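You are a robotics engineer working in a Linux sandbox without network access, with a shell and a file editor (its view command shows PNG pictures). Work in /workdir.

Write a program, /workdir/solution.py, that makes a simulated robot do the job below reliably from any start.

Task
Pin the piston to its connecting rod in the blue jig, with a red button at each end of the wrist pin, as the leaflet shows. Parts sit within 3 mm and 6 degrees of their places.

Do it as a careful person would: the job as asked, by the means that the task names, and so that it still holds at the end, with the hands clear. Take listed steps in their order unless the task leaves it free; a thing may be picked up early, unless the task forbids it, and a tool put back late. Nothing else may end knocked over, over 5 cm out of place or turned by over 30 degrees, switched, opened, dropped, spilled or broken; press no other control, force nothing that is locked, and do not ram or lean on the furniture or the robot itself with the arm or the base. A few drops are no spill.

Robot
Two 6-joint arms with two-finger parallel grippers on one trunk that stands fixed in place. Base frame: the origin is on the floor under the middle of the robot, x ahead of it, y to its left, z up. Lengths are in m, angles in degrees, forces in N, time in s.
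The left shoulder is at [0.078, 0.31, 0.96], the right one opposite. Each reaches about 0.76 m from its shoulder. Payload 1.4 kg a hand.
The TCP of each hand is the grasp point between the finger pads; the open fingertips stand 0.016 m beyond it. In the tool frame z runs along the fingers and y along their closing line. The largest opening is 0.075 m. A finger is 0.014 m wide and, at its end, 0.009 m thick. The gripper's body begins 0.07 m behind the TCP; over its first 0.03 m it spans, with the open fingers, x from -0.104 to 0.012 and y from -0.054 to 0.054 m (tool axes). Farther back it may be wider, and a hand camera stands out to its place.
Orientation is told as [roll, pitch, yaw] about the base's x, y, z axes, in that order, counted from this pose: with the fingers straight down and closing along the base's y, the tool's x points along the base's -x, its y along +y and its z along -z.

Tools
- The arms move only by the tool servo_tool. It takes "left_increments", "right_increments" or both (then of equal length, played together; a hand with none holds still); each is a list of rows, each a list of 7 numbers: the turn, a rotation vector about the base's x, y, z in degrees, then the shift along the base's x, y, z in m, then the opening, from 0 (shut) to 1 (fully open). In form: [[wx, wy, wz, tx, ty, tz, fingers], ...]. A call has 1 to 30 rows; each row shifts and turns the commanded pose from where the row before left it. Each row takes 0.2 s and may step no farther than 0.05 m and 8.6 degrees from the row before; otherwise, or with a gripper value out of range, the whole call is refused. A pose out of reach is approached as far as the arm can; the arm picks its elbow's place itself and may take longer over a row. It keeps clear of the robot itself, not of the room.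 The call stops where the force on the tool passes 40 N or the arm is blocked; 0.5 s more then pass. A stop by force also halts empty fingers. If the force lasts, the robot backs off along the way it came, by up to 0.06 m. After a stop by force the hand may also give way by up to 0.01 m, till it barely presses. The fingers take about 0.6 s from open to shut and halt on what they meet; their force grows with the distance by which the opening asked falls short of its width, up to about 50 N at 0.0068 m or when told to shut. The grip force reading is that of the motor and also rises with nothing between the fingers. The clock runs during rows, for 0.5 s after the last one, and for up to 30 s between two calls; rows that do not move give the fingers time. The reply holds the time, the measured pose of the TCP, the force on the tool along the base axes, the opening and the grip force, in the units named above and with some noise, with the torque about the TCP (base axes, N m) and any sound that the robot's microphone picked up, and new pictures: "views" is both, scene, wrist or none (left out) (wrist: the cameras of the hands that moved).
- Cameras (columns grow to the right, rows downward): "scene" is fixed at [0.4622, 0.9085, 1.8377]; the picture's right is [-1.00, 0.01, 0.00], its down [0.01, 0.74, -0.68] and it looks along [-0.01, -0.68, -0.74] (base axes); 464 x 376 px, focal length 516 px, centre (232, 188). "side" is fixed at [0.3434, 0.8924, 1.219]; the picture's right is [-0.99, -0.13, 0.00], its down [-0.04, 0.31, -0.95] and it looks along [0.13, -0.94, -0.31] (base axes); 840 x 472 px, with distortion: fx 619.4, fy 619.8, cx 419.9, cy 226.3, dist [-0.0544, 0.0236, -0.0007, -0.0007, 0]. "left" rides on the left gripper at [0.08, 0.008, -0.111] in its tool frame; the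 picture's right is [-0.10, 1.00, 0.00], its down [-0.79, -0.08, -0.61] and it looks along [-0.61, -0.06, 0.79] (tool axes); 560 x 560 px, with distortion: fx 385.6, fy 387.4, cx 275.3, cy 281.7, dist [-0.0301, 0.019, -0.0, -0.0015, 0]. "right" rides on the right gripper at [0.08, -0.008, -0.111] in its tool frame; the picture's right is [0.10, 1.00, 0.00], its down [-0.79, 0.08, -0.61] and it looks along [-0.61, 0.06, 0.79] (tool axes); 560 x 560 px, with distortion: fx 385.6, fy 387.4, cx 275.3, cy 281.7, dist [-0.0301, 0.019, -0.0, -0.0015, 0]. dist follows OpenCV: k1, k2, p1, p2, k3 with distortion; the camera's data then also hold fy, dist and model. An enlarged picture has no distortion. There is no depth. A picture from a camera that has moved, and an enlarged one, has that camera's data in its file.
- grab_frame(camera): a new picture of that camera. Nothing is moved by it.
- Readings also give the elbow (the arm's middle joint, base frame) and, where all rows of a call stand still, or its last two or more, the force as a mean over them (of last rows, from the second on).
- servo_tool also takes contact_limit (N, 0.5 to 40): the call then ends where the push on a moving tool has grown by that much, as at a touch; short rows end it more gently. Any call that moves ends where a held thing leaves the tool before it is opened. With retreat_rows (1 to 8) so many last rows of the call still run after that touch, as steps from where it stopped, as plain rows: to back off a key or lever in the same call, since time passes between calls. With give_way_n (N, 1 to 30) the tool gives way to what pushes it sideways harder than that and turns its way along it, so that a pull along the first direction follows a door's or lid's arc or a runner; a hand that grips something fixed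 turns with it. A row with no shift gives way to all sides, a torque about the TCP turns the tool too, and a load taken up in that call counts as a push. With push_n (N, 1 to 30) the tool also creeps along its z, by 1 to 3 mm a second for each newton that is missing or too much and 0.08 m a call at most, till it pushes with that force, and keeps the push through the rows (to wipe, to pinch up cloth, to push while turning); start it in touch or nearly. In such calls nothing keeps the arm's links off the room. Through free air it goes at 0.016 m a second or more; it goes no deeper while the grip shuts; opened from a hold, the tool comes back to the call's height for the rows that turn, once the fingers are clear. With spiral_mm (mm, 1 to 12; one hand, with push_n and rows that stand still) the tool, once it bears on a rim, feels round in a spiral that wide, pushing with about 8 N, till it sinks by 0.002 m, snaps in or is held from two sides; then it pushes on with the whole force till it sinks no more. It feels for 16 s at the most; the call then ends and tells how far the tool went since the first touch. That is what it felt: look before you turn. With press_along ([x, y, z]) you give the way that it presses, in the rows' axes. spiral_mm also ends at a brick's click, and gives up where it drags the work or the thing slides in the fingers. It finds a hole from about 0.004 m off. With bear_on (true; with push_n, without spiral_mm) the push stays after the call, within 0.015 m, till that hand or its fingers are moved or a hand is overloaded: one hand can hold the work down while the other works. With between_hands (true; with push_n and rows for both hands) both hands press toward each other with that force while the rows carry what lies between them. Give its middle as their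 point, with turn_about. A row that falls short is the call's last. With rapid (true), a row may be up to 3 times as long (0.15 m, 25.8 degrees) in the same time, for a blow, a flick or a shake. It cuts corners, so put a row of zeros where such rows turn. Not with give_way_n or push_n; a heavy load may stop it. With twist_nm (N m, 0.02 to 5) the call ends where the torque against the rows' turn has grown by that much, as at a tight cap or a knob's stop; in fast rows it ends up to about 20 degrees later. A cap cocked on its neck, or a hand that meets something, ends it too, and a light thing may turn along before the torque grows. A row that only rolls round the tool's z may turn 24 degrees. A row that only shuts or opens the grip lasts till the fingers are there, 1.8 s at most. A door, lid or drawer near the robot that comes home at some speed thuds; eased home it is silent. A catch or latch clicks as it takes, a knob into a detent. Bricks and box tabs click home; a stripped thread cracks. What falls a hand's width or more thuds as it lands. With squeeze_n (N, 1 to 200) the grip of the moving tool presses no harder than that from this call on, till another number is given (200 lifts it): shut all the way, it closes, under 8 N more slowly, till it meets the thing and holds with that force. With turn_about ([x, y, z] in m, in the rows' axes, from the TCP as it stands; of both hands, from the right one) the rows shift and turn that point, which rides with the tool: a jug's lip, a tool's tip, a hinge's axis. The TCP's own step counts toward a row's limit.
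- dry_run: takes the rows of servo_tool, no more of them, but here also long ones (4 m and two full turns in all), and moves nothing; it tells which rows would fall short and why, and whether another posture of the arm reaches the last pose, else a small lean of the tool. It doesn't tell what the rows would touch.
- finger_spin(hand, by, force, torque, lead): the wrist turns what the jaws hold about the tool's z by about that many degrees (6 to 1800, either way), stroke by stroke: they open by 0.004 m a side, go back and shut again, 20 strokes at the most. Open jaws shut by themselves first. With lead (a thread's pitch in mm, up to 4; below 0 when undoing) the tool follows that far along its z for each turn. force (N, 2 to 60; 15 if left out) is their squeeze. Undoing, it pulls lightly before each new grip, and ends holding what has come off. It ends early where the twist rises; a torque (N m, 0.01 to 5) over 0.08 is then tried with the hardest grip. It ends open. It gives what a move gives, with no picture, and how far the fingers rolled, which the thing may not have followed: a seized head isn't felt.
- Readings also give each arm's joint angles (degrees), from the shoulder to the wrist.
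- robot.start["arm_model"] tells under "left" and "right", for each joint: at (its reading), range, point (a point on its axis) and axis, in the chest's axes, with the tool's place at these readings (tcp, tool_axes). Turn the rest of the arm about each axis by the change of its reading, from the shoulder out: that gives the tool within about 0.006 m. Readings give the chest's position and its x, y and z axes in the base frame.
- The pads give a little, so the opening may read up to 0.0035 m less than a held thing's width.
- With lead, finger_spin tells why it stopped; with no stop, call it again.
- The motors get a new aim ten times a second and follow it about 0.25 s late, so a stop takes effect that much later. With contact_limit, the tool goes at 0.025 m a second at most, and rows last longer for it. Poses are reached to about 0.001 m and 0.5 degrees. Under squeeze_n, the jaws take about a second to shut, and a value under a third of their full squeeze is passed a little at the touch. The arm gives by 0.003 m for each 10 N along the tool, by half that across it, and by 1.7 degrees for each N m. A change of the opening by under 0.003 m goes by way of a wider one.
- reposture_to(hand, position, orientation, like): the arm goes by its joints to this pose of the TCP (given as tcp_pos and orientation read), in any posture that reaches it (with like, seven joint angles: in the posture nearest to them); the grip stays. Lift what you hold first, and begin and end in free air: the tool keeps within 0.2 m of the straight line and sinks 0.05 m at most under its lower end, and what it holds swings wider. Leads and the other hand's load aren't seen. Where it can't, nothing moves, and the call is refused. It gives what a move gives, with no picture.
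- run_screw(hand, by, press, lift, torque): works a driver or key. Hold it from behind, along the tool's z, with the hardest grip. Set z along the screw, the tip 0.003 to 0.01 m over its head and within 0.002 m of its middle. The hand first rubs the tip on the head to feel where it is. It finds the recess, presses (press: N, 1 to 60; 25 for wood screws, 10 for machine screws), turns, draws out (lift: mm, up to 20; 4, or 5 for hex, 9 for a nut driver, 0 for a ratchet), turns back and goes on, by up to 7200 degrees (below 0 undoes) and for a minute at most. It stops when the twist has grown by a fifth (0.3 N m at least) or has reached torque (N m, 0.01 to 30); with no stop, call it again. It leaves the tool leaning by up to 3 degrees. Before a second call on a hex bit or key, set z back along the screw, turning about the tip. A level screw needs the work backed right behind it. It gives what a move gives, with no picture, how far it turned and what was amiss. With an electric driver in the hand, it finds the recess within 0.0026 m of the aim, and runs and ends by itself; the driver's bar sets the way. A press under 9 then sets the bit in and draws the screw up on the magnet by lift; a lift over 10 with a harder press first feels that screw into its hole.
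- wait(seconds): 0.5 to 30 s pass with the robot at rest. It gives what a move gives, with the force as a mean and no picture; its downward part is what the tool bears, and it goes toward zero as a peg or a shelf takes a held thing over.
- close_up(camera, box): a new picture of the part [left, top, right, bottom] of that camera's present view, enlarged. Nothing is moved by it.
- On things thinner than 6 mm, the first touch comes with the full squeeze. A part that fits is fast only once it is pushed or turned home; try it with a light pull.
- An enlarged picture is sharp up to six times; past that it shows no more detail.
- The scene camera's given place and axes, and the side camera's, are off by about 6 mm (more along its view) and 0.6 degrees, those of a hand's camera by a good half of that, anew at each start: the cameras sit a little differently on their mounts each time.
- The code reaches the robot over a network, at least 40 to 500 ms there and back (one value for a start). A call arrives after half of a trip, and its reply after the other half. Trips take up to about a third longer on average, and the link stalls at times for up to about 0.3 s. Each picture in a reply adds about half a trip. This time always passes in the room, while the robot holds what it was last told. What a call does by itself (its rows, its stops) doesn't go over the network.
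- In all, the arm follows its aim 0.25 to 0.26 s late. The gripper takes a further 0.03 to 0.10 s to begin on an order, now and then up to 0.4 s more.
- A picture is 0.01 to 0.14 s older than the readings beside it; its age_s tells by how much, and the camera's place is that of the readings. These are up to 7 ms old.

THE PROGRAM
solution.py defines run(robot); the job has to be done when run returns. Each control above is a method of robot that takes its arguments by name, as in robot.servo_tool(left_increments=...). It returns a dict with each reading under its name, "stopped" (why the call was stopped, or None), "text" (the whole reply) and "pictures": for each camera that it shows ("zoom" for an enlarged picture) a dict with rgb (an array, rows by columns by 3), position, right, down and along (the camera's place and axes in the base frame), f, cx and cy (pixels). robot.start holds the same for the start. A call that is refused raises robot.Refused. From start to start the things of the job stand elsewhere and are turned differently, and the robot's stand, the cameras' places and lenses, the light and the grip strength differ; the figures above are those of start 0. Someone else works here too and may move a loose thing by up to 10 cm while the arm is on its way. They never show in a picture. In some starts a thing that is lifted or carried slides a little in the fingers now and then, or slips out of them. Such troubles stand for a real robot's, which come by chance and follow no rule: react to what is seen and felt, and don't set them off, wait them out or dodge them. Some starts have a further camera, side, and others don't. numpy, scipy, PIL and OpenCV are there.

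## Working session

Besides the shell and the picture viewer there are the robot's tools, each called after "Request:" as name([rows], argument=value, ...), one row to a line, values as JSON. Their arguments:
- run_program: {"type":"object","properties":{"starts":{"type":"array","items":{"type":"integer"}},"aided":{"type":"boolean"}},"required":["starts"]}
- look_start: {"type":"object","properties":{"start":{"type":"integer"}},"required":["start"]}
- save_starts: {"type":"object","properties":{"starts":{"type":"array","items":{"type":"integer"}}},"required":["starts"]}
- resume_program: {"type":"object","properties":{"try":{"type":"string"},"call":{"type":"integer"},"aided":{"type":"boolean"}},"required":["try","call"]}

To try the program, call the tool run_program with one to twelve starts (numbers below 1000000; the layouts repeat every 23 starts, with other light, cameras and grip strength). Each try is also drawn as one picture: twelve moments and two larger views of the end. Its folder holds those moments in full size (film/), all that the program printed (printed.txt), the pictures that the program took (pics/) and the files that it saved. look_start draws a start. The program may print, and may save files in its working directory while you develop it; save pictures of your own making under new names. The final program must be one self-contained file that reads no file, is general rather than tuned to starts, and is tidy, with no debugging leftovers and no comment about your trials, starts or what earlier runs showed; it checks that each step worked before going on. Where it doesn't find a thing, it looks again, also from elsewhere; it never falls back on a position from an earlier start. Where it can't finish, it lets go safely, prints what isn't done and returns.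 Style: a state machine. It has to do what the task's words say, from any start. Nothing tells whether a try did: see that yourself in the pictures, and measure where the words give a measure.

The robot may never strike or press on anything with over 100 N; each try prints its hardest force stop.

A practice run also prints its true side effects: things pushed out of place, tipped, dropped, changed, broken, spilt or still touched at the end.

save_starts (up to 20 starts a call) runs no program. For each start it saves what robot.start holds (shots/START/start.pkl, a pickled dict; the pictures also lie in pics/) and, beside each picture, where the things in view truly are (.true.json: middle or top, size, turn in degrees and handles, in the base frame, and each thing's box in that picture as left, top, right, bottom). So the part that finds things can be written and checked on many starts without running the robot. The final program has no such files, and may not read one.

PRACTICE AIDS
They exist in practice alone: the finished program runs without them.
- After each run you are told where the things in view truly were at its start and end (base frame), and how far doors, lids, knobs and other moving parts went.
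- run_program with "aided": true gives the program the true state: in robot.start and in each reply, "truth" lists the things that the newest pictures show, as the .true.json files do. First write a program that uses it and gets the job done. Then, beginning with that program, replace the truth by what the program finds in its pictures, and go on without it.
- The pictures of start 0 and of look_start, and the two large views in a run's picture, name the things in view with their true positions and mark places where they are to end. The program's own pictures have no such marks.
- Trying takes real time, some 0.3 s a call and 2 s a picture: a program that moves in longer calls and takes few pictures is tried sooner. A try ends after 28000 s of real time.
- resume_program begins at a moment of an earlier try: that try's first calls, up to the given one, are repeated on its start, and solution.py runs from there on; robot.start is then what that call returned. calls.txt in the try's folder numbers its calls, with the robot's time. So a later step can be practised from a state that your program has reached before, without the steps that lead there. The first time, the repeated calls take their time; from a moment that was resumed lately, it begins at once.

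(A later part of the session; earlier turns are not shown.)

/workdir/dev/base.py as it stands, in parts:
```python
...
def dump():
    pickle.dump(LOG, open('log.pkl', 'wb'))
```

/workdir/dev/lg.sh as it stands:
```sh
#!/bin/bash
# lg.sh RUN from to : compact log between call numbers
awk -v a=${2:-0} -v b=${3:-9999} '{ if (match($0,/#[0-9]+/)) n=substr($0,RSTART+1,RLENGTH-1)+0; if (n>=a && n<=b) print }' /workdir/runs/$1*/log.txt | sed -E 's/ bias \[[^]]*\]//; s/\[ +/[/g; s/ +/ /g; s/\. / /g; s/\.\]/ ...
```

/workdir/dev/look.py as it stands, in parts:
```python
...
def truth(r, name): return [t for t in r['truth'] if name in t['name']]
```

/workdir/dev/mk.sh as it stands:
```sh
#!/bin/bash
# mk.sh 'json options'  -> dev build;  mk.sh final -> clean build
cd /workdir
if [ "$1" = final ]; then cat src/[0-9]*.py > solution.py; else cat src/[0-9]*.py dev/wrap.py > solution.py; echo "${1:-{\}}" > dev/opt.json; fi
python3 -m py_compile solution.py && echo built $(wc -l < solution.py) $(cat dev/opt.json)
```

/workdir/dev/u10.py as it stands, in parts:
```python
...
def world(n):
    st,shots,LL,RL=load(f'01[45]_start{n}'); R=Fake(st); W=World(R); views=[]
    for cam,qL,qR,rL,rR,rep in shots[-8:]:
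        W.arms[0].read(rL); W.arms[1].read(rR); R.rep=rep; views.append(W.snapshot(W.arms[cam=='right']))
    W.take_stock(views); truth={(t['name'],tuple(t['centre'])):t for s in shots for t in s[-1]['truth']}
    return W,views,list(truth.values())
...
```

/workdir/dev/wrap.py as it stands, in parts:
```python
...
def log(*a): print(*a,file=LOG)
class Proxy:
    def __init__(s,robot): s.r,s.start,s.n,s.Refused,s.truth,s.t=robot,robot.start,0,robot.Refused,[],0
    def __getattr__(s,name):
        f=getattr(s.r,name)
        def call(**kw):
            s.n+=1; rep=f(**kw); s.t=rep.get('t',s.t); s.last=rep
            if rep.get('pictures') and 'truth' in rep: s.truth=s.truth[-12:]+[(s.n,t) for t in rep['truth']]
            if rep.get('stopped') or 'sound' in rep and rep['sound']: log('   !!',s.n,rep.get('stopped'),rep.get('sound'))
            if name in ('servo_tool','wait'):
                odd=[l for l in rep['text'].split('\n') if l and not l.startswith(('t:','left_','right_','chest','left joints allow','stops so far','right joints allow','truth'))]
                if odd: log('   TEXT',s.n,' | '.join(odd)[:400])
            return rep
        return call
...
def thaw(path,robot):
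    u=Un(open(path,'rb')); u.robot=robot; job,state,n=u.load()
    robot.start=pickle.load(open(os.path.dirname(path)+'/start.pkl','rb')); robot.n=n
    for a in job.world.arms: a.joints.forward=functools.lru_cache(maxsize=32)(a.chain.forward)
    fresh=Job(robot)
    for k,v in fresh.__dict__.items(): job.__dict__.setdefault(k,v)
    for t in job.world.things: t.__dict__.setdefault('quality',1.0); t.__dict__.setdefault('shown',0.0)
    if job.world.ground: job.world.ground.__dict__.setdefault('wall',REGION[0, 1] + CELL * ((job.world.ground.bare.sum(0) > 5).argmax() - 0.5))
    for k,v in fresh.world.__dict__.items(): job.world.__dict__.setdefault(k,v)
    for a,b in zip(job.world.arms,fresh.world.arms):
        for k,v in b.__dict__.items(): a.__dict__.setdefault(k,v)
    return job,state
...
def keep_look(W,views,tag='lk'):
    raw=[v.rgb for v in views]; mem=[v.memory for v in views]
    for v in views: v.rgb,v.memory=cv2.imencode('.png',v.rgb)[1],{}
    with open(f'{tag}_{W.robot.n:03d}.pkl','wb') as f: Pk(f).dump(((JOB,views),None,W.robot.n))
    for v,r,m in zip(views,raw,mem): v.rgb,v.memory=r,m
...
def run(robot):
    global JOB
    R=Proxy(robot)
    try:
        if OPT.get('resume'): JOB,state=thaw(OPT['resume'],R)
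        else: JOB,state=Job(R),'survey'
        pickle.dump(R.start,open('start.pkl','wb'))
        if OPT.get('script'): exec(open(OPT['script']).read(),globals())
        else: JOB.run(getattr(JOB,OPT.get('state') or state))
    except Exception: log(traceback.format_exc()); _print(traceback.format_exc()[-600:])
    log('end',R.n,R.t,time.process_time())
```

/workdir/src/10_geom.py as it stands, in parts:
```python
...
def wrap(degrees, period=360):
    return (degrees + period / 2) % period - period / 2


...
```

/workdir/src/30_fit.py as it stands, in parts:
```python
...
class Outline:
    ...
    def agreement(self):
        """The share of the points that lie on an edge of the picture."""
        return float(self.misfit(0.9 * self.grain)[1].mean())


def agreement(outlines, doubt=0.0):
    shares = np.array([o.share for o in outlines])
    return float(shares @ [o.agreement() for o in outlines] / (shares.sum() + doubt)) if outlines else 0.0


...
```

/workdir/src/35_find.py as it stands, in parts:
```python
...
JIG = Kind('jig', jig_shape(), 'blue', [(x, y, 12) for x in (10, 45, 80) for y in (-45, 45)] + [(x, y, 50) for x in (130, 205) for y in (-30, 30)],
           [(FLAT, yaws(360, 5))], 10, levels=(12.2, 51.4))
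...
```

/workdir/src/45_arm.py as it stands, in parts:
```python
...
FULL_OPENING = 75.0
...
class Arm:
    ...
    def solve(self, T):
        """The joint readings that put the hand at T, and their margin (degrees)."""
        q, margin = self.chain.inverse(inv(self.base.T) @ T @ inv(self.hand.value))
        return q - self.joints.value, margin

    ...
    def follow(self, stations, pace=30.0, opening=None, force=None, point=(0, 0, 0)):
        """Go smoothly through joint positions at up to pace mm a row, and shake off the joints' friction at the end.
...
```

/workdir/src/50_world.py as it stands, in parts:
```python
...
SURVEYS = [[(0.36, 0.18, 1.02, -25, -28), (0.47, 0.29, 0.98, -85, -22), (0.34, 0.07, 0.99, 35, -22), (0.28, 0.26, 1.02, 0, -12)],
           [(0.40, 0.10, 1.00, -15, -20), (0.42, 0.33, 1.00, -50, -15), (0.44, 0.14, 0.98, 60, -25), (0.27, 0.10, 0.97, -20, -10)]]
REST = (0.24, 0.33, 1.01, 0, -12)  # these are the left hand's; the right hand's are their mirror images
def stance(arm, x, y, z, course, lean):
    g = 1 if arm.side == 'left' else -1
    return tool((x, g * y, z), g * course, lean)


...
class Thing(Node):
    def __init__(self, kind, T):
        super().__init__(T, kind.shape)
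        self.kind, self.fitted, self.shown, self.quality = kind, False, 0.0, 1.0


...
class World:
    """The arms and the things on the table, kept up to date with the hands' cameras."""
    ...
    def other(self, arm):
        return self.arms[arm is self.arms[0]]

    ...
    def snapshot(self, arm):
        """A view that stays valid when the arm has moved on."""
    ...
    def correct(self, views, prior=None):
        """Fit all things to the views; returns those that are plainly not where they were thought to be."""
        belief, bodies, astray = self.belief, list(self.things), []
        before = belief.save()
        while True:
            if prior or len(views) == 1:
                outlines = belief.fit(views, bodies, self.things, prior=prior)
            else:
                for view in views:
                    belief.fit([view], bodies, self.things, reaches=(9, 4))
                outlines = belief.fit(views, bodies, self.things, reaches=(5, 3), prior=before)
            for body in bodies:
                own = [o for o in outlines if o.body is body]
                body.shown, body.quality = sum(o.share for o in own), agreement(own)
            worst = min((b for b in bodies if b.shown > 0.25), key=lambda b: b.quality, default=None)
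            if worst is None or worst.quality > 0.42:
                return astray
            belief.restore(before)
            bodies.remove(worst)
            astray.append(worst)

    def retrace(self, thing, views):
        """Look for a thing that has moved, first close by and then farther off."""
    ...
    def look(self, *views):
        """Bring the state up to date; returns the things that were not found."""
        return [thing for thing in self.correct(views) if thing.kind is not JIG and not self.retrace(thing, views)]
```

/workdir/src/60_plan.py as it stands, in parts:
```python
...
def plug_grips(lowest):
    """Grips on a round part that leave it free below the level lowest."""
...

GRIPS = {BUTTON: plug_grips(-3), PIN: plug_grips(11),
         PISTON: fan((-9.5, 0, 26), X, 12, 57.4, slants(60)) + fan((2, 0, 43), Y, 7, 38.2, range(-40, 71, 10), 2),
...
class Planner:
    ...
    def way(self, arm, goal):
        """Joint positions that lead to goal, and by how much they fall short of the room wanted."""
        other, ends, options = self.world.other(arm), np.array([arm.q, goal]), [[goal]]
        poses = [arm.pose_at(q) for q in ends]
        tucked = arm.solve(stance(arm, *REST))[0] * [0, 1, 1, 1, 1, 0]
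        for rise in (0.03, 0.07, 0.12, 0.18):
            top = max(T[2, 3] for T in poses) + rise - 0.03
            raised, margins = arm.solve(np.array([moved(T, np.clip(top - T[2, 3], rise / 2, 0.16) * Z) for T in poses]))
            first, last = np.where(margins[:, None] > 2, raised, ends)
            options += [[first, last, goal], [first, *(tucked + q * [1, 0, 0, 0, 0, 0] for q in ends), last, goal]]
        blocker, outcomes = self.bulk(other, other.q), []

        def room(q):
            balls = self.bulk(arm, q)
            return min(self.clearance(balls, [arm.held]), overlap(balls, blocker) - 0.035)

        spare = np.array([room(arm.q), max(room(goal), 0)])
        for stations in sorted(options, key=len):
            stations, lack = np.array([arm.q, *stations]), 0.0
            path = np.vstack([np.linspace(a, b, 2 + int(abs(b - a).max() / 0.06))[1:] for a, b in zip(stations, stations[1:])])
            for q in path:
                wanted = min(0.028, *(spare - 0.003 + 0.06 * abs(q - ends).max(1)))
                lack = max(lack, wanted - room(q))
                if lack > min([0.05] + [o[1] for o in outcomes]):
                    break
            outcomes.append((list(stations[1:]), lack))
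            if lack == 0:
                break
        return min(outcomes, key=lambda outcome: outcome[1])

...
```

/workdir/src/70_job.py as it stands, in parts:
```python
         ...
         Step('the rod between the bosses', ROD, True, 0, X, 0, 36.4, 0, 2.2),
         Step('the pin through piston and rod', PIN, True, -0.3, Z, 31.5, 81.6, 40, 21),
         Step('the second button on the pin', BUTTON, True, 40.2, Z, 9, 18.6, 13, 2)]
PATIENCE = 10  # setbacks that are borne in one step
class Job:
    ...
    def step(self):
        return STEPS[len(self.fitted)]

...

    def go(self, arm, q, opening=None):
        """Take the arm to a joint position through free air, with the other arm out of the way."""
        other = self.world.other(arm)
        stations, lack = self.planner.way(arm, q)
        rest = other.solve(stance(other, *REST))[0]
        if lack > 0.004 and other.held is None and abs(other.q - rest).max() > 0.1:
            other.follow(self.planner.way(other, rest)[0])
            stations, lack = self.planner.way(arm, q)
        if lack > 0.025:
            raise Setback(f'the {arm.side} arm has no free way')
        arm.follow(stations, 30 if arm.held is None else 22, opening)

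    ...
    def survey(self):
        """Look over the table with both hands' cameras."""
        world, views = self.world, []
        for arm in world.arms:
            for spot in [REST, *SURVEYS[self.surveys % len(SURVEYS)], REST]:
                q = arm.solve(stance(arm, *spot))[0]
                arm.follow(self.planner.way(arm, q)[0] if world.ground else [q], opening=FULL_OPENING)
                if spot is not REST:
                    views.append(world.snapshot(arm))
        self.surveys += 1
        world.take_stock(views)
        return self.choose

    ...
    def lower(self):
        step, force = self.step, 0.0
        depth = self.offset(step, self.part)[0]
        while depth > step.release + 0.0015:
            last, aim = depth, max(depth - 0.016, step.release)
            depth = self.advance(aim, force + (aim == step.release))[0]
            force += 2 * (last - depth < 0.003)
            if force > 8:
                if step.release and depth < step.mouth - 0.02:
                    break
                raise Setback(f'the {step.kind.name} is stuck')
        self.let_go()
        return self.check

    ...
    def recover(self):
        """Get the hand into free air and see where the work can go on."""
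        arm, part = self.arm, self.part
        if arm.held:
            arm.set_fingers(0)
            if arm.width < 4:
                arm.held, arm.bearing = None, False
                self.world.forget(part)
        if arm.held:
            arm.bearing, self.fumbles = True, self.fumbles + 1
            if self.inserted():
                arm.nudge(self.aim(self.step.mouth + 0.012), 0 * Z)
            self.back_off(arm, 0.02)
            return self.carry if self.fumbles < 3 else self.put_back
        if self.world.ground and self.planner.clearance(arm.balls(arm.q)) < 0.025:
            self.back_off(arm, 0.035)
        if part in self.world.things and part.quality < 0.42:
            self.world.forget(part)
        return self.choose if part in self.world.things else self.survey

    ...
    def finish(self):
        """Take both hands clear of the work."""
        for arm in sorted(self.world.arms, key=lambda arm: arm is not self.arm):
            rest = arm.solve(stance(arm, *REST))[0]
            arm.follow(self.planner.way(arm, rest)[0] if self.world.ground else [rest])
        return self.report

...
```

```bash
cd /workdir; dev/lg.sh 031_start99 0 900 | sed -E 's/ err \[.*//' | grep -v "^ look.*[0-9]$"
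```

```text
== fetch #275 t=0 cpu=1 step 3
 route 1.4s l w23 (0.32 0.11 lean 25 to -117)->(0.55 0.19 lean 25 to -41)
 way l 0.9s to (0.33 0.12 lean 25 to -117) n1 lack 43
 way r 0.1s to (0.24 -0.33 lean 12 to -0) n1 lack 0
 move #278 r want [-259.9 -368 158.5] left [-23 35.5 -21.2] 3.1d F [-2.2 1.2 -2.6] w63.7
 way l 0.1s to (0.33 0.12 lean 25 to -117) n1 lack 0
 move #280 l want [-126.6 -141.1 -151 ] left [-0.5 0.8 0.5] 0.3d F [-2.3 0.3 0 ] w38.7
 move #282 l want [-6.4 -5.5 -31.2] left [2.4 -0.4 0.2] 0.2d F [1.3 -1.1 -0.4] w38.7
 move #284 l want [-0.1 -2.9 -15.4] left [0.7 0.7 -0.3] 0.2d F [-0.8 0.3 0.9] w38.7
 move #286 l want [-1.6 -0.6 -1.3] left [-0.3 -0.1 -0.1] 0.1d F [0.2 0.1 -0.2] w38.7
 move #289 l want [0 0 50] left [1.9 -0.4 -0.9] 0.3d F [0 -0.1 -1.7] w22.5
== carry #289 t=930 cpu=5 step 3
 route 0.6s l w22 (0.32 0.10 lean 24 to -117)->(0.55 0.19 lean 25 to -26)
== present #290 t=930 cpu=6 step 3
 way l 1.4s to (0.55 0.19 lean 25 to -26) n5 lack 0
 move #296 l want [227.8 84.7 109.8] left [0.2 0.8 -0.4] 0.3d F [-4.5 0.5 -3.2] w22.5
 way r 0.1s to (0.49 0.00 lean 48 to 75) n1 lack 0
 move #298 r want [231 365.9 -56.9] left [-3.3 5.8 -4.3] 0.4d F [0.8 0.4 0.2] w74.5
 offset depth 124.7 (mouth 82) aside [0 -1.3 0 ] tilt 0.4
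 move #304 l want [1.5 -0.2 -31.1] left [0 -0.1 2.8] 0.2d F [1.4 0.2 -1.1] w22.5
 offset depth 89.7 (mouth 82) aside [-0.4 -1 0 ] tilt 0.4
 move #307 l want [0.7 -0.4 3.9] left [-0.1 -0.3 -1 ] 0.2d F [-2 0.2 -2.3] w22.5
 offset depth 94.5 (mouth 82) aside [0.1 0.1 0 ] tilt 0.2
== enter #309 t=1000 cpu=12 step 3
 move #310 l want [0 -0.1 -7.9] left [0.8 0.4 0.9] 0.3d F [-0.3 -0.6 -0.8] w22.5
 offset depth 85.6 (mouth 82) aside [0.3 -1.4 0 ] tilt 0.4
 move #313 l want [0.9 0.5 1 ] left [-0.6 0.1 -0.2] 0.1d F [-3.2 1 -2 ] w22.5
 offset depth 86.9 (mouth 82) aside [1.3 0.4 0 ] tilt 0.1
 move #316 l want [-0.3 1.1 -0.3] left [0.2 0.4 -0.5] 0.2d F [-0.1 -0.1 -1.5] w22.5
 offset depth 87.3 (mouth 82) aside [0.1 0 0 ] tilt 0.1
 move #319 l want [0.2 0.1 -6.7] left [0.2 0.4 4.3] 0.5d F [-1.5 -0.2 -2.1] push [0 0 -1.5] w22.5
 offset depth 76.1 (mouth 82) aside [-0.4 -0.4 0 ] tilt 0.3
== lower #321 t=1024 cpu=15 step 3
 offset depth 76.1 (mouth 82) aside [-0.4 -0.4 0 ] tilt 0.3
 move #322 l want [0.3 -0.2 -16 ] left [-0.8 -0.6 -0.4] 0.2d F [-1 -0.8 -1.2] push [0 0 -0] w22.5
 offset depth 60.7 (mouth 82) aside [-0.3 0.6 0 ] tilt 0.3
 move #325 l want [-0.4 0 -16 ] left [-0.4 0.3 0.7] 0.2d F [1.3 0 -1.7] push [0 0 -0] w22.5
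 offset depth 43.8 (mouth 82) aside [-0.2 0.6 0 ] tilt 0.3
 move #328 l want [-0.3 -0.4 -3.8] left [0.2 -0.5 -1.2] 0.1d F [-2.5 0.3 -1.3] push [0 0 -1] w22.5
 offset depth 41.8 (mouth 82) aside [0.1 0.3 0 ] tilt 0.6
 move #331 l want [0.1 -0.4 -1.8] left [-0.3 -0.8 -1.5] 0.3d F [-3.6 0.7 1.6] push [0 0 -3] w22.5
 offset depth 41.6 (mouth 82) aside [-0.2 -0.3 0 ] tilt 0.3
 move #334 l want [0.1 -0.1 -1.6] left [1 0.2 -0.5] 0.2d F [-5 -0.1 2.2] push [0 0 -5] w22.5
 offset depth 41.7 (mouth 82) aside [0.1 -0.2 0 ] tilt 0.3
 move #337 l want [0.3 -0.1 -1.7] left [-0.1 -0.1 -1.7] 0.3d F [-0.3 -0.3 5.3] push [0 0 -7] w22.5
 offset depth 41.7 (mouth 82) aside [0.1 0 0 ] tilt 0.2
 move #340 l want [0.1 -0.1 -1.7] left [-0.1 0.2 -0.9] 0.3d F [2.4 -0.4 8.9] push [0 0 -9] w22.5
 offset depth 41.6 (mouth 82) aside [0.1 0.1 0 ] tilt 0.1
 move #345 l want [-9.4 4.7 48.9] left [-0.8 -0.2 -0.3] 0.3d F [2 -1.2 0.4] w34.0
== check #345 t=1082 cpu=22 step 3
 offset depth 0.0 (mouth 82) aside [0 0.1 0 ] tilt 0.0
== choose #347 t=1082 cpu=23 step 4
== fetch #347 t=1082 cpu=23 step 4
 route 2.0s l w23 (0.45 0.22 lean 35 to -20)->(0.55 0.19 lean 25 to -41)
 way l 0.2s to (0.43 0.22 lean 35 to -20) n3 lack 0
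 move #350 l want [-111.3 31.1 -112.8] left [-0.2 -1.4 0.2] 0.2d F [-3 0.3 0.8] w39.0
 >> Setback: the button has moved.
== recover #351 t=1102 cpu=27 step 4
== survey #351 t=1102 cpu=27 step 4
 way l 0.1s to (0.24 0.33 lean 12 to -0) n1 lack 0
 move #353 l want [-193.9 104.2 209.8] left [-0.9 -0.8 0.1] 0.4d F [-1 -0.8 -0.2] w75.1
 way l 0.7s to (0.40 0.10 lean 20 to -15) n1 lack 37
 move #355 l want [159.1 -230.8 -9.9] left [-1.3 -8 -0.2] 2.3d F [-0.2 2.5 -1.1] w74.9
 way l 0.1s to (0.42 0.33 lean 15 to -50) n1 lack 0
 move #358 l want [18.7 222 -0.2] left [-1.6 6.9 0.5] 1.6d F [0.1 0.2 -0.4] w75.0
 way l 0.2s to (0.44 0.14 lean 25 to 60) n1 lack 0
 move #361 l want [18.4 -183.1 -19.5] left [0.5 2.2 1.7] 0.8d F [-1 0.9 -0.1] w75.0
 way l 0.7s to (0.27 0.10 lean 10 to -20) n5 lack 4
 move #365 l want [-169.5 -37.8 -8.3] left [-1.7 1.5 -3.9] 1.2d F [-0.6 0.9 -0.5] w75.0
 way l 0.1s to (0.24 0.33 lean 12 to -0) n1 lack 0
 move #368 l want [-31.7 231.5 36.1] left [1.1 1.4 -1.1] 0.5d F [0.9 -0.3 -0.3] w75.0
 way r 0.1s to (0.24 -0.33 lean 12 to -0) n1 lack 0
 move #370 r want [-254.5 -322.3 29.7] left [-5.4 4.4 1.5] 1.2d F [-1.2 -0.3 0 ] w74.5
 way r 0.1s to (0.40 -0.10 lean 20 to 15) n1 lack 0
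 move #372 r want [154.6 234.4 -8.5] left [-0.1 1.2 -0.7] 0.3d F [-1.7 -0.8 -0.2] w74.5
 way r 0.1s to (0.42 -0.33 lean 15 to 50) n1 lack 0
 move #375 r want [19.9 -228.8 -0.7] left [0.3 -1.1 0.4] 0.7d F [-1.6 0.7 -1.8] w74.5
 way r 0.2s to (0.44 -0.14 lean 25 to -60) n1 lack 0
 move #379 r want [20.3 188.9 -19.6] left [-0.3 1.4 -0.1] 0.3d F [-0.1 -0.2 -0.6] w74.5
 way r 0.1s to (0.27 -0.10 lean 10 to 20) n1 lack 0
 move #382 r want [-170.3 41.4 -10.1] left [0.3 0.6 -0.4] 0.2d F [-0.5 0.2 -1.4] w74.5
 way r 0.1s to (0.24 -0.33 lean 12 to -0) n1 lack 0
 move #385 r want [-29.7 -229.4 39.6] left [-2.2 0.8 -1.7] 0.3d F [-0.2 0.2 -0.7] w74.5
 stock 12s jig [553.9 188 729.4] up0; piston [554.4 188.4 793.4] up0; cradle [400.1 307.4 729.9] up0; strip [405.4 163 729.7] up2; rod [554.9 189.3 792.2] up0; button [55
== choose #385 t=1259 cpu=43 step 4
== fetch #385 t=1259 cpu=43 step 4
 route 2.2s l w23 (0.44 0.22 lean 47 to 1)->(0.55 0.18 lean 45 to 48 back)
 way l 0.1s to (0.42 0.22 lean 47 to 1) n1 lack 0
 move #388 l want [177 -112 -218.8] left [1.3 -0.6 -0.3] 0.1d F [-1.9 0.4 1.2] w38.9
 move #391 l want [15.2 -0.1 -30.3] left [1.9 -0.3 1 ] 0.1d F [0.6 0.5 -0.5] w38.9
 move #393 l want [7.7 0 -16.3] left [0.2 0.2 -0.3] 0.3d F [-0.1 0.3 0.2] w38.9
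 move #395 l want [1.4 0.7 -1.2] left [-0.7 0.1 -0.9] 0.3d F [0 0.1 0.1] w38.9
 move #399 l want [0 0 50] left [-0.1 -0.3 2.9] 0.2d F [-0.9 0.4 0.1] w21.7
== carry #399 t=1324 cpu=48 step 4
 route 4.0s l w22 (0.44 0.22 lean 46 to 1)->(0.35 -0.00 lean 27 to 45 back) | l w23 (0.35 0.00 lean 40 to -125)->(0.56 0.19 lean 24 to -41)
== park #400 t=1324 cpu=52 step 4
 way l 1.0s to (0.35 -0.00 lean 27 to 45 back) n5 lack 0
 move #406 l want [-91.8 -220.5 9.3] left [-2.2 0 0.9] 0.6d F [0.7 -1.2 -0.3] w21.7
 move #408 l want [-3.9 0.7 -31.2] left [0.5 -0.2 -0.3] 0.2d F [-0.7 1.6 0.1] w21.7
 move #410 l want [0.4 0.4 -12.4] left [0.7 -1 -1.6] 0.1d F [-0.9 0.8 0 ] w21.7
 move #411 l want [0 0 0] left [2.5 0 4.3] 1.0d F [-0.5 0.9 -0.1] push [0 0 -2] w21.7
 move #414 l want [-6.8 -7.1 49 ] left [0.2 1.2 -0.1] 0.4d F [-0.2 1.1 -0.9] w33.6
== fetch #415 t=1396 cpu=55 step 4
 route 2.6s l w23 (0.34 -0.00 lean 16 to 47)->(0.56 0.19 lean 24 to -41)
 way l 1.0s to (0.34 -0.01 lean 16 to 47) n5 lack 0
 move #419 l want [-0.1 3.4 0.2] left [-1.6 0.4 -1.3] 0.4d F [0.8 0.7 -0.4] w38.7
 move #422 l want [-2.6 0.8 -37.1] left [0.5 3.1 1.2] 0.5d F [-1.1 2.1 -0.1] w38.7
 move #424 l want [3.6 4.2 -18 ] left [-0.3 0.5 -0.4] 0.2d F [0.2 -0.1 0.1] w38.7
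 move #427 l want [0 0 50] left [1.3 -0.1 1.4] 0.2d F [-0.7 0.8 -1.2] w21.7
== carry #427 t=1451 cpu=60 step 4
 route 1.4s l w22 (0.34 -0.00 lean 25 to 45)->(0.55 0.19 lean 24 to -43)
== present #428 t=1451 cpu=62 step 4
 way l 2.5s to (0.55 0.19 lean 24 to -43) n5 lack 1
 move #435 l want [213.1 190.2 106.8] left [0.4 -2.4 1.6] 0.5d F [4.3 -0.9 1.1] w21.7
 way r 0.1s to (0.45 0.02 lean 48 to 60) n1 lack 0
 move #437 r want [208.9 350.5 -36.8] left [3.3 -0.8 0.7] 0.7d F [0.1 -0.4 -0.3] w74.5
 offset depth 58.2 (mouth 19) aside [-3.1 -0.4 0 ] tilt 1.7
 move #443 l want [0.2 -2.6 -27.6] left [-0.4 0.3 0.4] 0.4d F [-0.4 -0.3 -0.7] w21.7
 offset depth 30.1 (mouth 19) aside [0.2 0.1 0 ] tilt 0.2
== enter #445 t=1525 cpu=68 step 4
 move #446 l want [-0.1 0.3 -6.5] left [0.1 0.7 -0.2] 0.2d F [4.3 -0.8 0.6] w21.7
 offset depth 24.0 (mouth 19) aside [0.9 -0.2 0 ] tilt 0.1
 move #449 l want [0.3 1 -6.4] left [-0.3 -0.8 3.1] 0.1d F [-1.1 1.5 0.1] push [0 0 -1.5] w21.7
 offset depth 14.7 (mouth 19) aside [-0.7 -0.1 0 ] tilt 0.4
== lower #451 t=1538 cpu=70 step 4
 offset depth 14.7 (mouth 19) aside [-0.7 -0.1 0 ] tilt 0.4
 move #452 l want [0.3 -0.8 -1.7] left [0.1 0.1 -1.3] 0.1d F [0.1 0.3 1.1] push [0 0 -1] w21.7
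 offset depth 14.7 (mouth 19) aside [-0.3 0 0 ] tilt 0.1
 move #455 l want [0 -0.3 -1.7] left [-0.1 -0.2 -1.2] 0.3d F [2.3 1 3.3] push [0 0 -3] w21.7
 offset depth 14.6 (mouth 19) aside [-0.5 0.1 0 ] tilt 0.3
 move #458 l want [0 -0.4 -1.6] left [0.2 -1.5 -1.1] 0.3d F [-2.6 0.1 5.3] push [0 0.1 -5 ] w21.7
 offset depth 14.6 (mouth 19) aside [-0.7 -0.2 0 ] tilt 0.3
 move #461 l want [0.3 -0.5 -1.6] left [-0.2 -0.7 -1.2] 0.4d F [1.9 -1.6 7.4] push [0 0.1 -7 ] w21.7
 offset depth 14.6 (mouth 19) aside [-0.6 0.1 0 ] tilt 0.4
 move #464 l want [0 -0.5 -1.6] left [0.3 -1.2 -1 ] 0.5d F [1.8 -0.8 9.2] push [0.1 0.1 -9 ] w21.7
 offset depth 14.5 (mouth 19) aside [-0.6 0.2 0 ] tilt 0.6
 >> Setback: the button is stuck.
== recover #466 t=1568 cpu=75 step 4
 offset depth 16.7 (mouth 19) aside [-0.3 0.6 0 ] tilt 0.7
 move #468 l want [-0.5 -0.4 13.9] left [-0.3 -1.7 0.6] 0.2d F [1.5 -0.2 -0.1] push [0 0 0] w21.7
 move #469 l want [-3.2 2.9 19.5] left [1.3 -0.5 0.3] 0.2d F [-0.9 1.2 -0.4] w21.7
== carry #469 t=1583 cpu=75 step 4
 route 1.4s l w22 (0.55 0.19 lean 25 to -42)->(0.55 0.19 lean 25 to -28)
== present #470 t=1583 cpu=77 step 4
 way l 0.5s to (0.55 0.19 lean 25 to -28) n5 lack 0
 move #475 l want [4.4 -5.2 12.3] left [-2.2 -0.7 -1 ] 0.6d F [-6 1.5 -2.2] w21.7
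 way r 0.0s to (0.49 -0.00 lean 48 to 75) n1 lack 0
 move #476 r want [50.3 -20.5 -0.2] left [-0.2 -4.8 -1.5] 0.4d F [-0.7 -0.3 -1.3] w74.5
 offset depth 60.2 (mouth 19) aside [1.7 0.5 0 ] tilt 0.2
 move #481 l want [-0.5 1.8 -29.6] left [-0.1 -0.7 1.4] 0.2d F [0.1 -0.5 -0.2] w21.4
 offset depth 28.9 (mouth 19) aside [-1.3 -0.2 0 ] tilt 0.1
== enter #483 t=1633 cpu=82 step 4
 move #484 l want [0.3 -1.2 -5.3] left [1.1 -0.8 -0.5] 0.3d F [-4 1.1 -0.8] w21.4
 offset depth 23.7 (mouth 19) aside [-1.5 -1.2 0 ] tilt 0.6
 move #487 l want [1.1 -1.3 -0.1] left [-0.8 -0.5 0.2] 0.2d F [0.7 -0.8 0.1] w21.4
 offset depth 23.4 (mouth 19) aside [0.8 0.4 0 ] tilt 0.3
 move #490 l want [-0.4 0.8 -5.8] left [0.8 0.1 4 ] 0.6d F [-4.6 1.9 -0.8] push [0 0 -1.5] w21.4
 offset depth 14.7 (mouth 19) aside [-0.5 -0.6 0 ] tilt 0.2
== lower #492 t=1651 cpu=84 step 4
 offset depth 14.7 (mouth 19) aside [-0.5 -0.6 0 ] tilt 0.2
 move #493 l want [0.6 -0.5 -1.7] left [-0.5 0.3 -2 ] 0.2d F [-2.6 0.2 -0.2] push [0 0 -1] w21.4
 offset depth 14.7 (mouth 19) aside [-0.1 0.4 0 ] tilt 0.4
 move #496 l want [-0.2 -0.1 -1.7] left [0.1 -0.7 -1.2] 0.3d F [-2.5 1.1 2.2] push [0 0 -3] w21.4
 offset depth 14.7 (mouth 19) aside [-0.2 0.4 0 ] tilt 0.2
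 move #499 l want [-0.3 -0.1 -1.7] left [0.7 0.3 -1 ] 0.2d F [-3.3 0.5 5.4] push [0 0.1 -5 ] w21.4
 offset depth 14.6 (mouth 19) aside [-0.4 -0.6 0 ] tilt 0.3
 move #502 l want [0.7 -0.2 -1.6] left [0 -0.3 -0.9] 0.3d F [-2.4 0.1 6.8] push [0 0.1 -7 ] w21.4
 offset depth 14.6 (mouth 19) aside [0.3 0 0 ] tilt 0.3
 move #505 l want [0.1 0.3 -1.6] left [0 -0.6 -1.1] 0.2d F [-5.6 0.1 7.9] push [0 0.1 -9 ] w21.4
 offset depth 14.6 (mouth 19) aside [0.1 0 0 ] tilt 0.3
 >> Setback: the button is stuck.
== recover #507 t=1682 cpu=90 step 4
end 507 1682.0 90.199699973
```

```bash
cd /workdir && python3 - <<'E'
import sys; sys.path.insert(0,'dev'); from ed import sub
sub('src/70_job.py',"Z, 31.5, 81.6, 40, 21)","Z, 31.5, 81.6, 42, 21)","Z, 9, 18.6, 13, 2)","Z, 9, 18.6, 13.5, 2)",
"""        while depth > step.release + 0.0015:
""","""        while depth > step.release + (0.003 if step.release else 0.0015):
""","""        for arm in world.arms:
            for spot in [REST, *SURVEYS[self.surveys % len(SURVEYS)], REST]:
                q = arm.solve(stance(arm, *spot))[0]
                arm.follow(self.planner.way(arm, q)[0] if world.ground else [q], opening=FULL_OPENING)
                if spot is not REST:
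                    views.append(world.snapshot(arm))
""","""        for arm in sorted(world.arms, key=lambda arm: arm is not self.arm):
            self.take_stance(arm, REST)
        for arm in world.arms:
            for spot in SURVEYS[self.surveys % len(SURVEYS)]:
                self.take_stance(arm, spot)
                views.append(world.snapshot(arm))
            self.take_stance(arm, REST)
""","""            rest = arm.solve(stance(arm, *REST))[0]
            arm.follow(self.planner.way(arm, rest)[0] if self.world.ground else [rest])
""","""            self.take_stance(arm, REST)
""","""    def go(self, arm, q, opening=None):
""","""    def take_stance(self, arm, spot):
        q = arm.solve(stance(arm, *spot))[0]
        if abs(arm.q - q).max() > 0.05:
            arm.follow(self.planner.way(arm, q)[0] if self.world.ground else [q], opening=FULL_OPENING)

    def go(self, arm, q, opening=None):
""","""        rest = other.solve(stance(other, *REST))[0]
        if lack > 0.004 and other.held is None and abs(other.q - rest).max() > 0.1:
            other.follow(self.planner.way(other, rest)[0])
""","""        if lack > 0.004 and other.held is None:
            self.take_stance(other, REST)
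""")
sub('src/60_plan.py',"BUTTON: plug_grips(-3)","BUTTON: plug_grips(-1.5)","""            stations, lack = np.array([arm.q, *stations]), 0.0
""","""            stations, lack = np.array([arm.q, *stations]), 0.005 * (len(stations) > 3)
""","""            if lack == 0:
                break
""","""            if lack <= 0.001 + 0.004 * (len(stations) > 4):
                break
""")
sub('src/50_world.py',"""        return [thing for thing in self.correct(views) if thing.kind is not JIG and not self.retrace(thing, views)]""",
"""        astray = [thing for thing in self.correct(views) if thing.kind is not JIG]
        for thing in astray:
            thing.missing = not self.retrace(thing, views)
        return [thing for thing in astray if thing.missing]""","self.kind, self.fitted, self.shown, self.quality = kind, False, 0.0, 1.0","self.kind, self.fitted, self.missing = kind, False, False",
"""                body.shown, body.quality = sum(o.share for o in own), agreement(own)
""","""                body.shown, body.quality = sum(o.share for o in own), agreement(own)
                body.missing &= body.quality < 0.6
""")
sub('src/70_job.py',"part in self.world.things and part.quality < 0.42","part in self.world.things and part.missing")
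sub('dev/wrap.py',"t.__dict__.setdefault('quality',1.0); t.__dict__.setdefault('shown',0.0)","t.__dict__.setdefault('missing',False)",
"    log('end',R.n","    json.dump(R.all_truth,open('truth.json','w')); log('end',R.n","s.truth=s.truth[-12:]+[(s.n,t) for t in rep['truth']]","s.truth=s.truth[-12:]+[(s.n,t) for t in rep['truth']]; s.all_truth.append((s.n,rep['truth']))","class Proxy:\n","class Proxy:\n    all_truth=[]\n")
E
cat > dev/sc1.py <<'E'
def fake(W,views): keep_look(W,views,'sv')
World.take_stock=fake
JOB.survey(); JOB.survey()
E
dev/mk.sh '{"script":"/workdir/dev/sc1.py"}'
```

```text
built 2053 {"script":"/workdir/dev/sc1.py"}
```

Request:
run_program(starts=[104,105,106,107,108,109], aided=true)

```text
start 104: the program ran to its end; ended at 240 s after 60 calls; force stops 0; side effects: none; picture: runs/032_start104/film.png
truly, at the start (base frame, m): red pin button middle [0.362, 0.197, 0.739], turned -117.0 degrees; forged piston middle [0.586, 0.22, 0.781], turned 82.0 degrees; bushed connecting rod middle [0.369, -0.124, 0.742], turned -24.0 degrees; steel wrist pin middle [0.359, 0.039, 0.761], turned -90.0 degrees; red pin button middle [0.448, -0.004, 0.739], turned 125.0 degrees; scrap tray middle [0.425, 0.48, 0.744], turned -90.0 degrees
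truly, at the end (base frame, m): red pin button middle [0.362, 0.197, 0.739], turned -117.0 degrees; forged piston middle [0.586, 0.22, 0.781], turned 82.0 degrees; bushed connecting rod middle [0.369, -0.124, 0.742], turned -24.0 degrees; steel wrist pin middle [0.359, 0.039, 0.761], turned -90.0 degrees; red pin button middle [0.448, -0.004, 0.739], turned 125.0 degrees

start 105: the program ran to its end; ended at 258 s after 60 calls; force stops 0; side effects: none; picture: runs/032_start105/film.png
truly, at the start (base frame, m): red pin button middle [0.291, 0.034, 0.739], turned -58.0 degrees; forged piston middle [0.485, 0.189, 0.759], turned 174.0 degrees; bushed connecting rod middle [0.439, -0.256, 0.742], turned 135.0 degrees; steel wrist pin middle [0.436, 0.004, 0.761], turned -46.0 degrees; red pin button middle [0.435, -0.082, 0.739], turned 154.0 degrees; scrap tray middle [0.375, 0.38, 0.744], turned -90.0 degrees
truly, at the end (base frame, m): red pin button middle [0.291, 0.034, 0.739], turned -58.0 degrees; forged piston middle [0.485, 0.189, 0.759], turned 174.0 degrees; bushed connecting rod middle [0.439, -0.256, 0.742], turned 135.0 degrees; steel wrist pin middle [0.436, 0.004, 0.761], turned -46.0 degrees; red pin button middle [0.435, -0.082, 0.739], turned 154.0 degrees; scrap tray middle [0.375, 0.38, 0.744], turned -90.0 degrees; black cover nut middle [0.457, 0.527, 0.827], turned -90.0 degrees; black cover nut middle [0.492, 0.527, 0.827], turned -90.0 degrees; rusty gear middle [0.525, 0.42, 0.764], turned -90.0 degrees; gold pump cover middle [0.475, 0.571, 0.814], turned -90.0 degrees; blue gear housing middle [0.475, 0.571, 0.792], turned -90.0 degrees; gear carton middle [0.525, 0.42, 0.74], turned -90.0 degrees; black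 cover nut middle [0.475, 0.616, 0.827], turned -90.0 degrees

start 106: the program ran to its end; ended at 236 s after 60 calls; force stops 0; side effects: none; picture: runs/032_start106/film.png
truly, at the start (base frame, m): red pin button middle [0.362, 0.16, 0.739], turned 82.0 degrees; forged piston middle [0.441, 0.351, 0.78], turned -41.0 degrees; bushed connecting rod middle [0.492, -0.105, 0.742], turned -79.0 degrees; steel wrist pin middle [0.38, 0.074, 0.761], turned -164.0 degrees; red pin button middle [0.464, 0.086, 0.747], turned 100.0 degrees; scrap tray middle [0.475, 0.48, 0.744], turned -90.0 degrees
truly, at the end (base frame, m): red pin button middle [0.362, 0.16, 0.739], turned 82.0 degrees; forged piston middle [0.441, 0.351, 0.78], turned -41.0 degrees; bushed connecting rod middle [0.492, -0.105, 0.742], turned -79.0 degrees; steel wrist pin middle [0.38, 0.074, 0.761], turned -164.0 degrees; red pin button middle [0.464, 0.086, 0.747], turned 100.0 degrees; scrap tray middle [0.475, 0.48, 0.744], turned -90.0 degrees

start 107: the program ran to its end; ended at 250 s after 60 calls; force stops 0; side effects: none; picture: runs/032_start107/film.png
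truly, at the start (base frame, m): red pin button middle [0.35, 0.094, 0.739], turned -11.0 degrees; forged piston middle [0.414, 0.244, 0.78], turned 141.0 degrees; bushed connecting rod middle [0.381, -0.204, 0.742], turned -136.0 degrees; steel wrist pin middle [0.334, 0.038, 0.761], turned 32.0 degrees; red pin button middle [0.457, -0.062, 0.739], turned -163.0 degrees; scrap tray middle [0.425, 0.38, 0.744], turned -90.0 degrees; rusty gear middle [0.575, 0.42, 0.764], turned -90.0 degrees; gear carton middle [0.575, 0.42, 0.74], turned -90.0 degrees; black cover nut middle [0.507, 0.527, 0.827], turned -90.0 degrees; black cover nut middle [0.542, 0.527, 0.827], turned -90.0 degrees; gold pump cover middle [0.525, 0.571, 0.814], turned -90.0 degrees
truly, at the end (base frame, m): red pin button middle [0.35, 0.094, 0.739], turned -11.0 degrees; forged piston middle [0.414, 0.244, 0.78], turned 141.0 degrees; bushed connecting rod middle [0.381, -0.204, 0.742], turned -136.0 degrees; steel wrist pin middle [0.334, 0.038, 0.761], turned 32.0 degrees; red pin button middle [0.457, -0.062, 0.739], turned -163.0 degrees; scrap tray middle [0.425, 0.38, 0.744], turned -90.0 degrees; black cover nut middle [0.507, 0.527, 0.827], turned -90.0 degrees; black cover nut middle [0.542, 0.527, 0.827], turned -90.0 degrees; gold pump cover middle [0.525, 0.571, 0.814], turned -90.0 degrees; rusty gear middle [0.575, 0.42, 0.764], turned -90.0 degrees; blue gear housing middle [0.525, 0.571, 0.792], turned -90.0 degrees; gear carton middle [0.575, 0.42, 0.74], turned -90.0 degrees

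start 108: the program ran to its end; ended at 242 s after 60 calls; force stops 0; side effects: none; picture: runs/032_start108/film.png
truly, at the start (base frame, m): forged piston middle [0.465, 0.209, 0.791], turned -90.0 degrees; bushed connecting rod middle [0.521, -0.314, 0.742], turned -24.0 degrees; steel wrist pin middle [0.483, 0.057, 0.769], turned -37.0 degrees; red pin button middle [0.456, -0.151, 0.739], turned 69.0 degrees; scrap tray middle [0.475, 0.43, 0.744], turned -90.0 degrees; black cover nut middle [0.557, 0.577, 0.827], turned -90.0 degrees; black cover nut middle [0.592, 0.577, 0.827], turned -90.0 degrees; gold pump cover middle [0.575, 0.62, 0.814], turned -90.0 degrees; blue gear housing middle [0.575, 0.62, 0.792], turned -90.0 degrees; black cover nut middle [0.575, 0.666, 0.827], turned -90.0 degrees; rusty gear middle [0.625, 0.47, 0.764], turned -90.0 degrees; gear carton middle [0.625, 0.47, 0.74], turned -90.0 degrees
truly, at the end (base frame, m): red pin button middle [0.462, 0.146, 0.741], turned -3.0 degrees; forged piston middle [0.465, 0.209, 0.791], turned -90.0 degrees; bushed connecting rod middle [0.521, -0.314, 0.742], turned -24.0 degrees; steel wrist pin middle [0.483, 0.057, 0.769], turned -37.0 degrees; red pin button middle [0.456, -0.151, 0.739], turned 69.0 degrees; scrap tray middle [0.475, 0.43, 0.744], turned -90.0 degrees; black cover nut middle [0.557, 0.577, 0.827], turned -90.0 degrees

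start 109: the program ran to its end; ended at 241 s after 61 calls; force stops 0; side effects: none; picture: runs/032_start109/film.png
truly, at the start (base frame, m): red pin button middle [0.344, 0.153, 0.739], turned -122.0 degrees; forged piston middle [0.39, 0.343, 0.78], turned -18.0 degrees; bushed connecting rod middle [0.371, -0.086, 0.742], turned -76.0 degrees; steel wrist pin middle [0.322, 0.096, 0.761], turned -127.0 degrees; red pin button middle [0.472, 0.046, 0.739], turned -10.0 degrees; scrap tray middle [0.425, 0.48, 0.744], turned -90.0 degrees; rusty gear middle [0.575, 0.52, 0.764], turned -90.0 degrees; gear carton middle [0.575, 0.52, 0.74], turned -90.0 degrees
truly, at the end (base frame, m): red pin button middle [0.344, 0.153, 0.739], turned -122.0 degrees; forged piston middle [0.39, 0.343, 0.78], turned -18.0 degrees; bushed connecting rod middle [0.371, -0.086, 0.742], turned -76.0 degrees; steel wrist pin middle [0.322, 0.096, 0.761], turned -127.0 degrees; red pin button middle [0.472, 0.046, 0.739], turned -10.0 degrees; scrap tray middle [0.425, 0.48, 0.744], turned -90.0 degrees
```

Request:
run_program(starts=[110,111,112,113,114], aided=true)

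```text
start 110: the program ran to its end; ended at 258 s after 60 calls; force stops 0; side effects: none; picture: runs/033_start110/film.png
truly, at the start (base frame, m): red pin button middle [0.34, 0.17, 0.739], turned -168.0 degrees; forged piston middle [0.442, 0.219, 0.79], turned -130.0 degrees; bushed connecting rod middle [0.41, -0.077, 0.742], turned -154.0 degrees; steel wrist pin middle [0.32, 0.114, 0.761], turned -27.0 degrees; red pin button middle [0.42, 0.084, 0.747], turned 91.0 degrees; scrap tray middle [0.425, 0.48, 0.744], turned -90.0 degrees; rusty gear middle [0.575, 0.52, 0.764], turned -90.0 degrees
truly, at the end (base frame, m): red pin button middle [0.34, 0.17, 0.739], turned -168.0 degrees; forged piston middle [0.442, 0.219, 0.79], turned -130.0 degrees; bushed connecting rod middle [0.41, -0.077, 0.742], turned -154.0 degrees; steel wrist pin middle [0.32, 0.114, 0.761], turned -27.0 degrees; red pin button middle [0.42, 0.084, 0.747], turned 91.0 degrees; scrap tray middle [0.425, 0.48, 0.744], turned -90.0 degrees

start 111: the program ran to its end; ended at 233 s after 61 calls; force stops 0; side effects: none; picture: runs/033_start111/film.png
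truly, at the start (base frame, m): red pin button middle [0.302, -0.028, 0.739], turned -106.0 degrees; forged piston middle [0.379, 0.22, 0.759], turned -143.0 degrees; bushed connecting rod middle [0.394, -0.337, 0.742], turned 0.0 degrees; steel wrist pin middle [0.439, 0.028, 0.761], turned -97.0 degrees; red pin button middle [0.383, -0.155, 0.739], turned -80.0 degrees; scrap tray middle [0.375, 0.331, 0.744], turned -90.0 degrees
truly, at the end (base frame, m): red pin button middle [0.302, -0.028, 0.739], turned -106.0 degrees; forged piston middle [0.379, 0.22, 0.759], turned -143.0 degrees; bushed connecting rod middle [0.394, -0.337, 0.742], turned 0.0 degrees; steel wrist pin middle [0.439, 0.028, 0.761], turned -97.0 degrees; red pin button middle [0.383, -0.155, 0.739], turned -80.0 degrees; scrap tray middle [0.375, 0.331, 0.744], turned -90.0 degrees; black cover nut middle [0.457, 0.477, 0.827], turned -90.0 degrees; black cover nut middle [0.492, 0.477, 0.827], turned -90.0 degrees; gold pump cover middle [0.475, 0.52, 0.814], turned -90.0 degrees; blue gear housing middle [0.475, 0.52, 0.792], turned -90.0 degrees; rusty gear middle [0.525, 0.37, 0.764], turned -90.0 degrees; black cover nut middle [0.475, 0.566, 0.827], turned -90.0 degrees; gear carton middle [0.525, 0.37, 0.74], turned -90.0 degrees

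start 112: the program ran to its end; ended at 240 s after 60 calls; force stops 0; side effects: none; picture: runs/033_start112/film.png
truly, at the start (base frame, m): red pin button middle [0.429, 0.256, 0.743], turned 50.0 degrees; forged piston middle [0.389, 0.387, 0.78], turned -177.0 degrees; bushed connecting rod middle [0.51, -0.183, 0.742], turned 139.0 degrees; steel wrist pin middle [0.393, 0.165, 0.761], turned -64.0 degrees; red pin button middle [0.375, 0.099, 0.739], turned -51.0 degrees; scrap tray middle [0.475, 0.53, 0.744], turned -90.0 degrees; rusty gear middle [0.625, 0.57, 0.764], turned -90.0 degrees
truly, at the end (base frame, m): red pin button middle [0.429, 0.256, 0.743], turned 50.0 degrees; forged piston middle [0.389, 0.387, 0.78], turned -177.0 degrees; bushed connecting rod middle [0.51, -0.183, 0.742], turned 139.0 degrees; steel wrist pin middle [0.393, 0.165, 0.761], turned -64.0 degrees; red pin button middle [0.375, 0.099, 0.739], turned -51.0 degrees; scrap tray middle [0.475, 0.53, 0.744], turned -90.0 degrees

start 113: the program ran to its end; ended at 232 s after 60 calls; force stops 0; side effects: none; picture: runs/033_start113/film.png
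truly, at the start (base frame, m): red pin button middle [0.404, 0.185, 0.739], turned -175.0 degrees; forged piston middle [0.4, 0.332, 0.784], turned 128.0 degrees; bushed connecting rod middle [0.606, -0.231, 0.742], turned 141.0 degrees; steel wrist pin middle [0.519, 0.089, 0.761], turned -175.0 degrees; red pin button middle [0.485, -0.084, 0.739], turned -173.0 degrees; scrap tray middle [0.475, 0.48, 0.744], turned -90.0 degrees
truly, at the end (base frame, m): red pin button middle [0.404, 0.185, 0.739], turned -175.0 degrees; forged piston middle [0.4, 0.332, 0.784], turned 128.0 degrees; bushed connecting rod middle [0.606, -0.231, 0.742], turned 141.0 degrees; steel wrist pin middle [0.519, 0.089, 0.761], turned -175.0 degrees; red pin button middle [0.485, -0.084, 0.739], turned -173.0 degrees; scrap tray middle [0.475, 0.48, 0.744], turned -90.0 degrees

start 114: the program ran to its end; ended at 234 s after 60 calls; force stops 0; side effects: none; picture: runs/033_start114/film.png
truly, at the start (base frame, m): red pin button middle [0.288, 0.131, 0.739], turned 16.0 degrees; forged piston middle [0.406, 0.381, 0.784], turned 92.0 degrees; bushed connecting rod middle [0.385, -0.121, 0.742], turned -72.0 degrees; steel wrist pin middle [0.381, 0.044, 0.761], turned -88.0 degrees; red pin button middle [0.422, 0.128, 0.739], turned -159.0 degrees; scrap tray middle [0.375, 0.53, 0.744], turned -90.0 degrees; piston leaflet middle [0.722, 0.238, 0.863], turned -93.0 degrees
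truly, at the end (base frame, m): red pin button middle [0.288, 0.131, 0.739], turned 16.0 degrees; forged piston middle [0.406, 0.381, 0.784], turned 92.0 degrees; bushed connecting rod middle [0.385, -0.121, 0.742], turned -72.0 degrees; steel wrist pin middle [0.381, 0.044, 0.761], turned -88.0 degrees; red pin button middle [0.422, 0.128, 0.739], turned -159.0 degrees; scrap tray middle [0.375, 0.53, 0.744], turned -90.0 degrees; rusty gear middle [0.525, 0.57, 0.764], turned -90.0 degrees; black cover nut middle [0.457, 0.677, 0.827], turned -90.0 degrees
```

```bash
cd /workdir; ls runs/032_start104; grep -h "TEXT\|>>" runs/03[23]*/log.txt | cut -c1-200
```

```text
calls.txt
film
film.png
log.txt
moves.txt
pics
printed.txt
solution.py
start.pkl
sv_032.pkl
sv_060.pkl
truth.json
```

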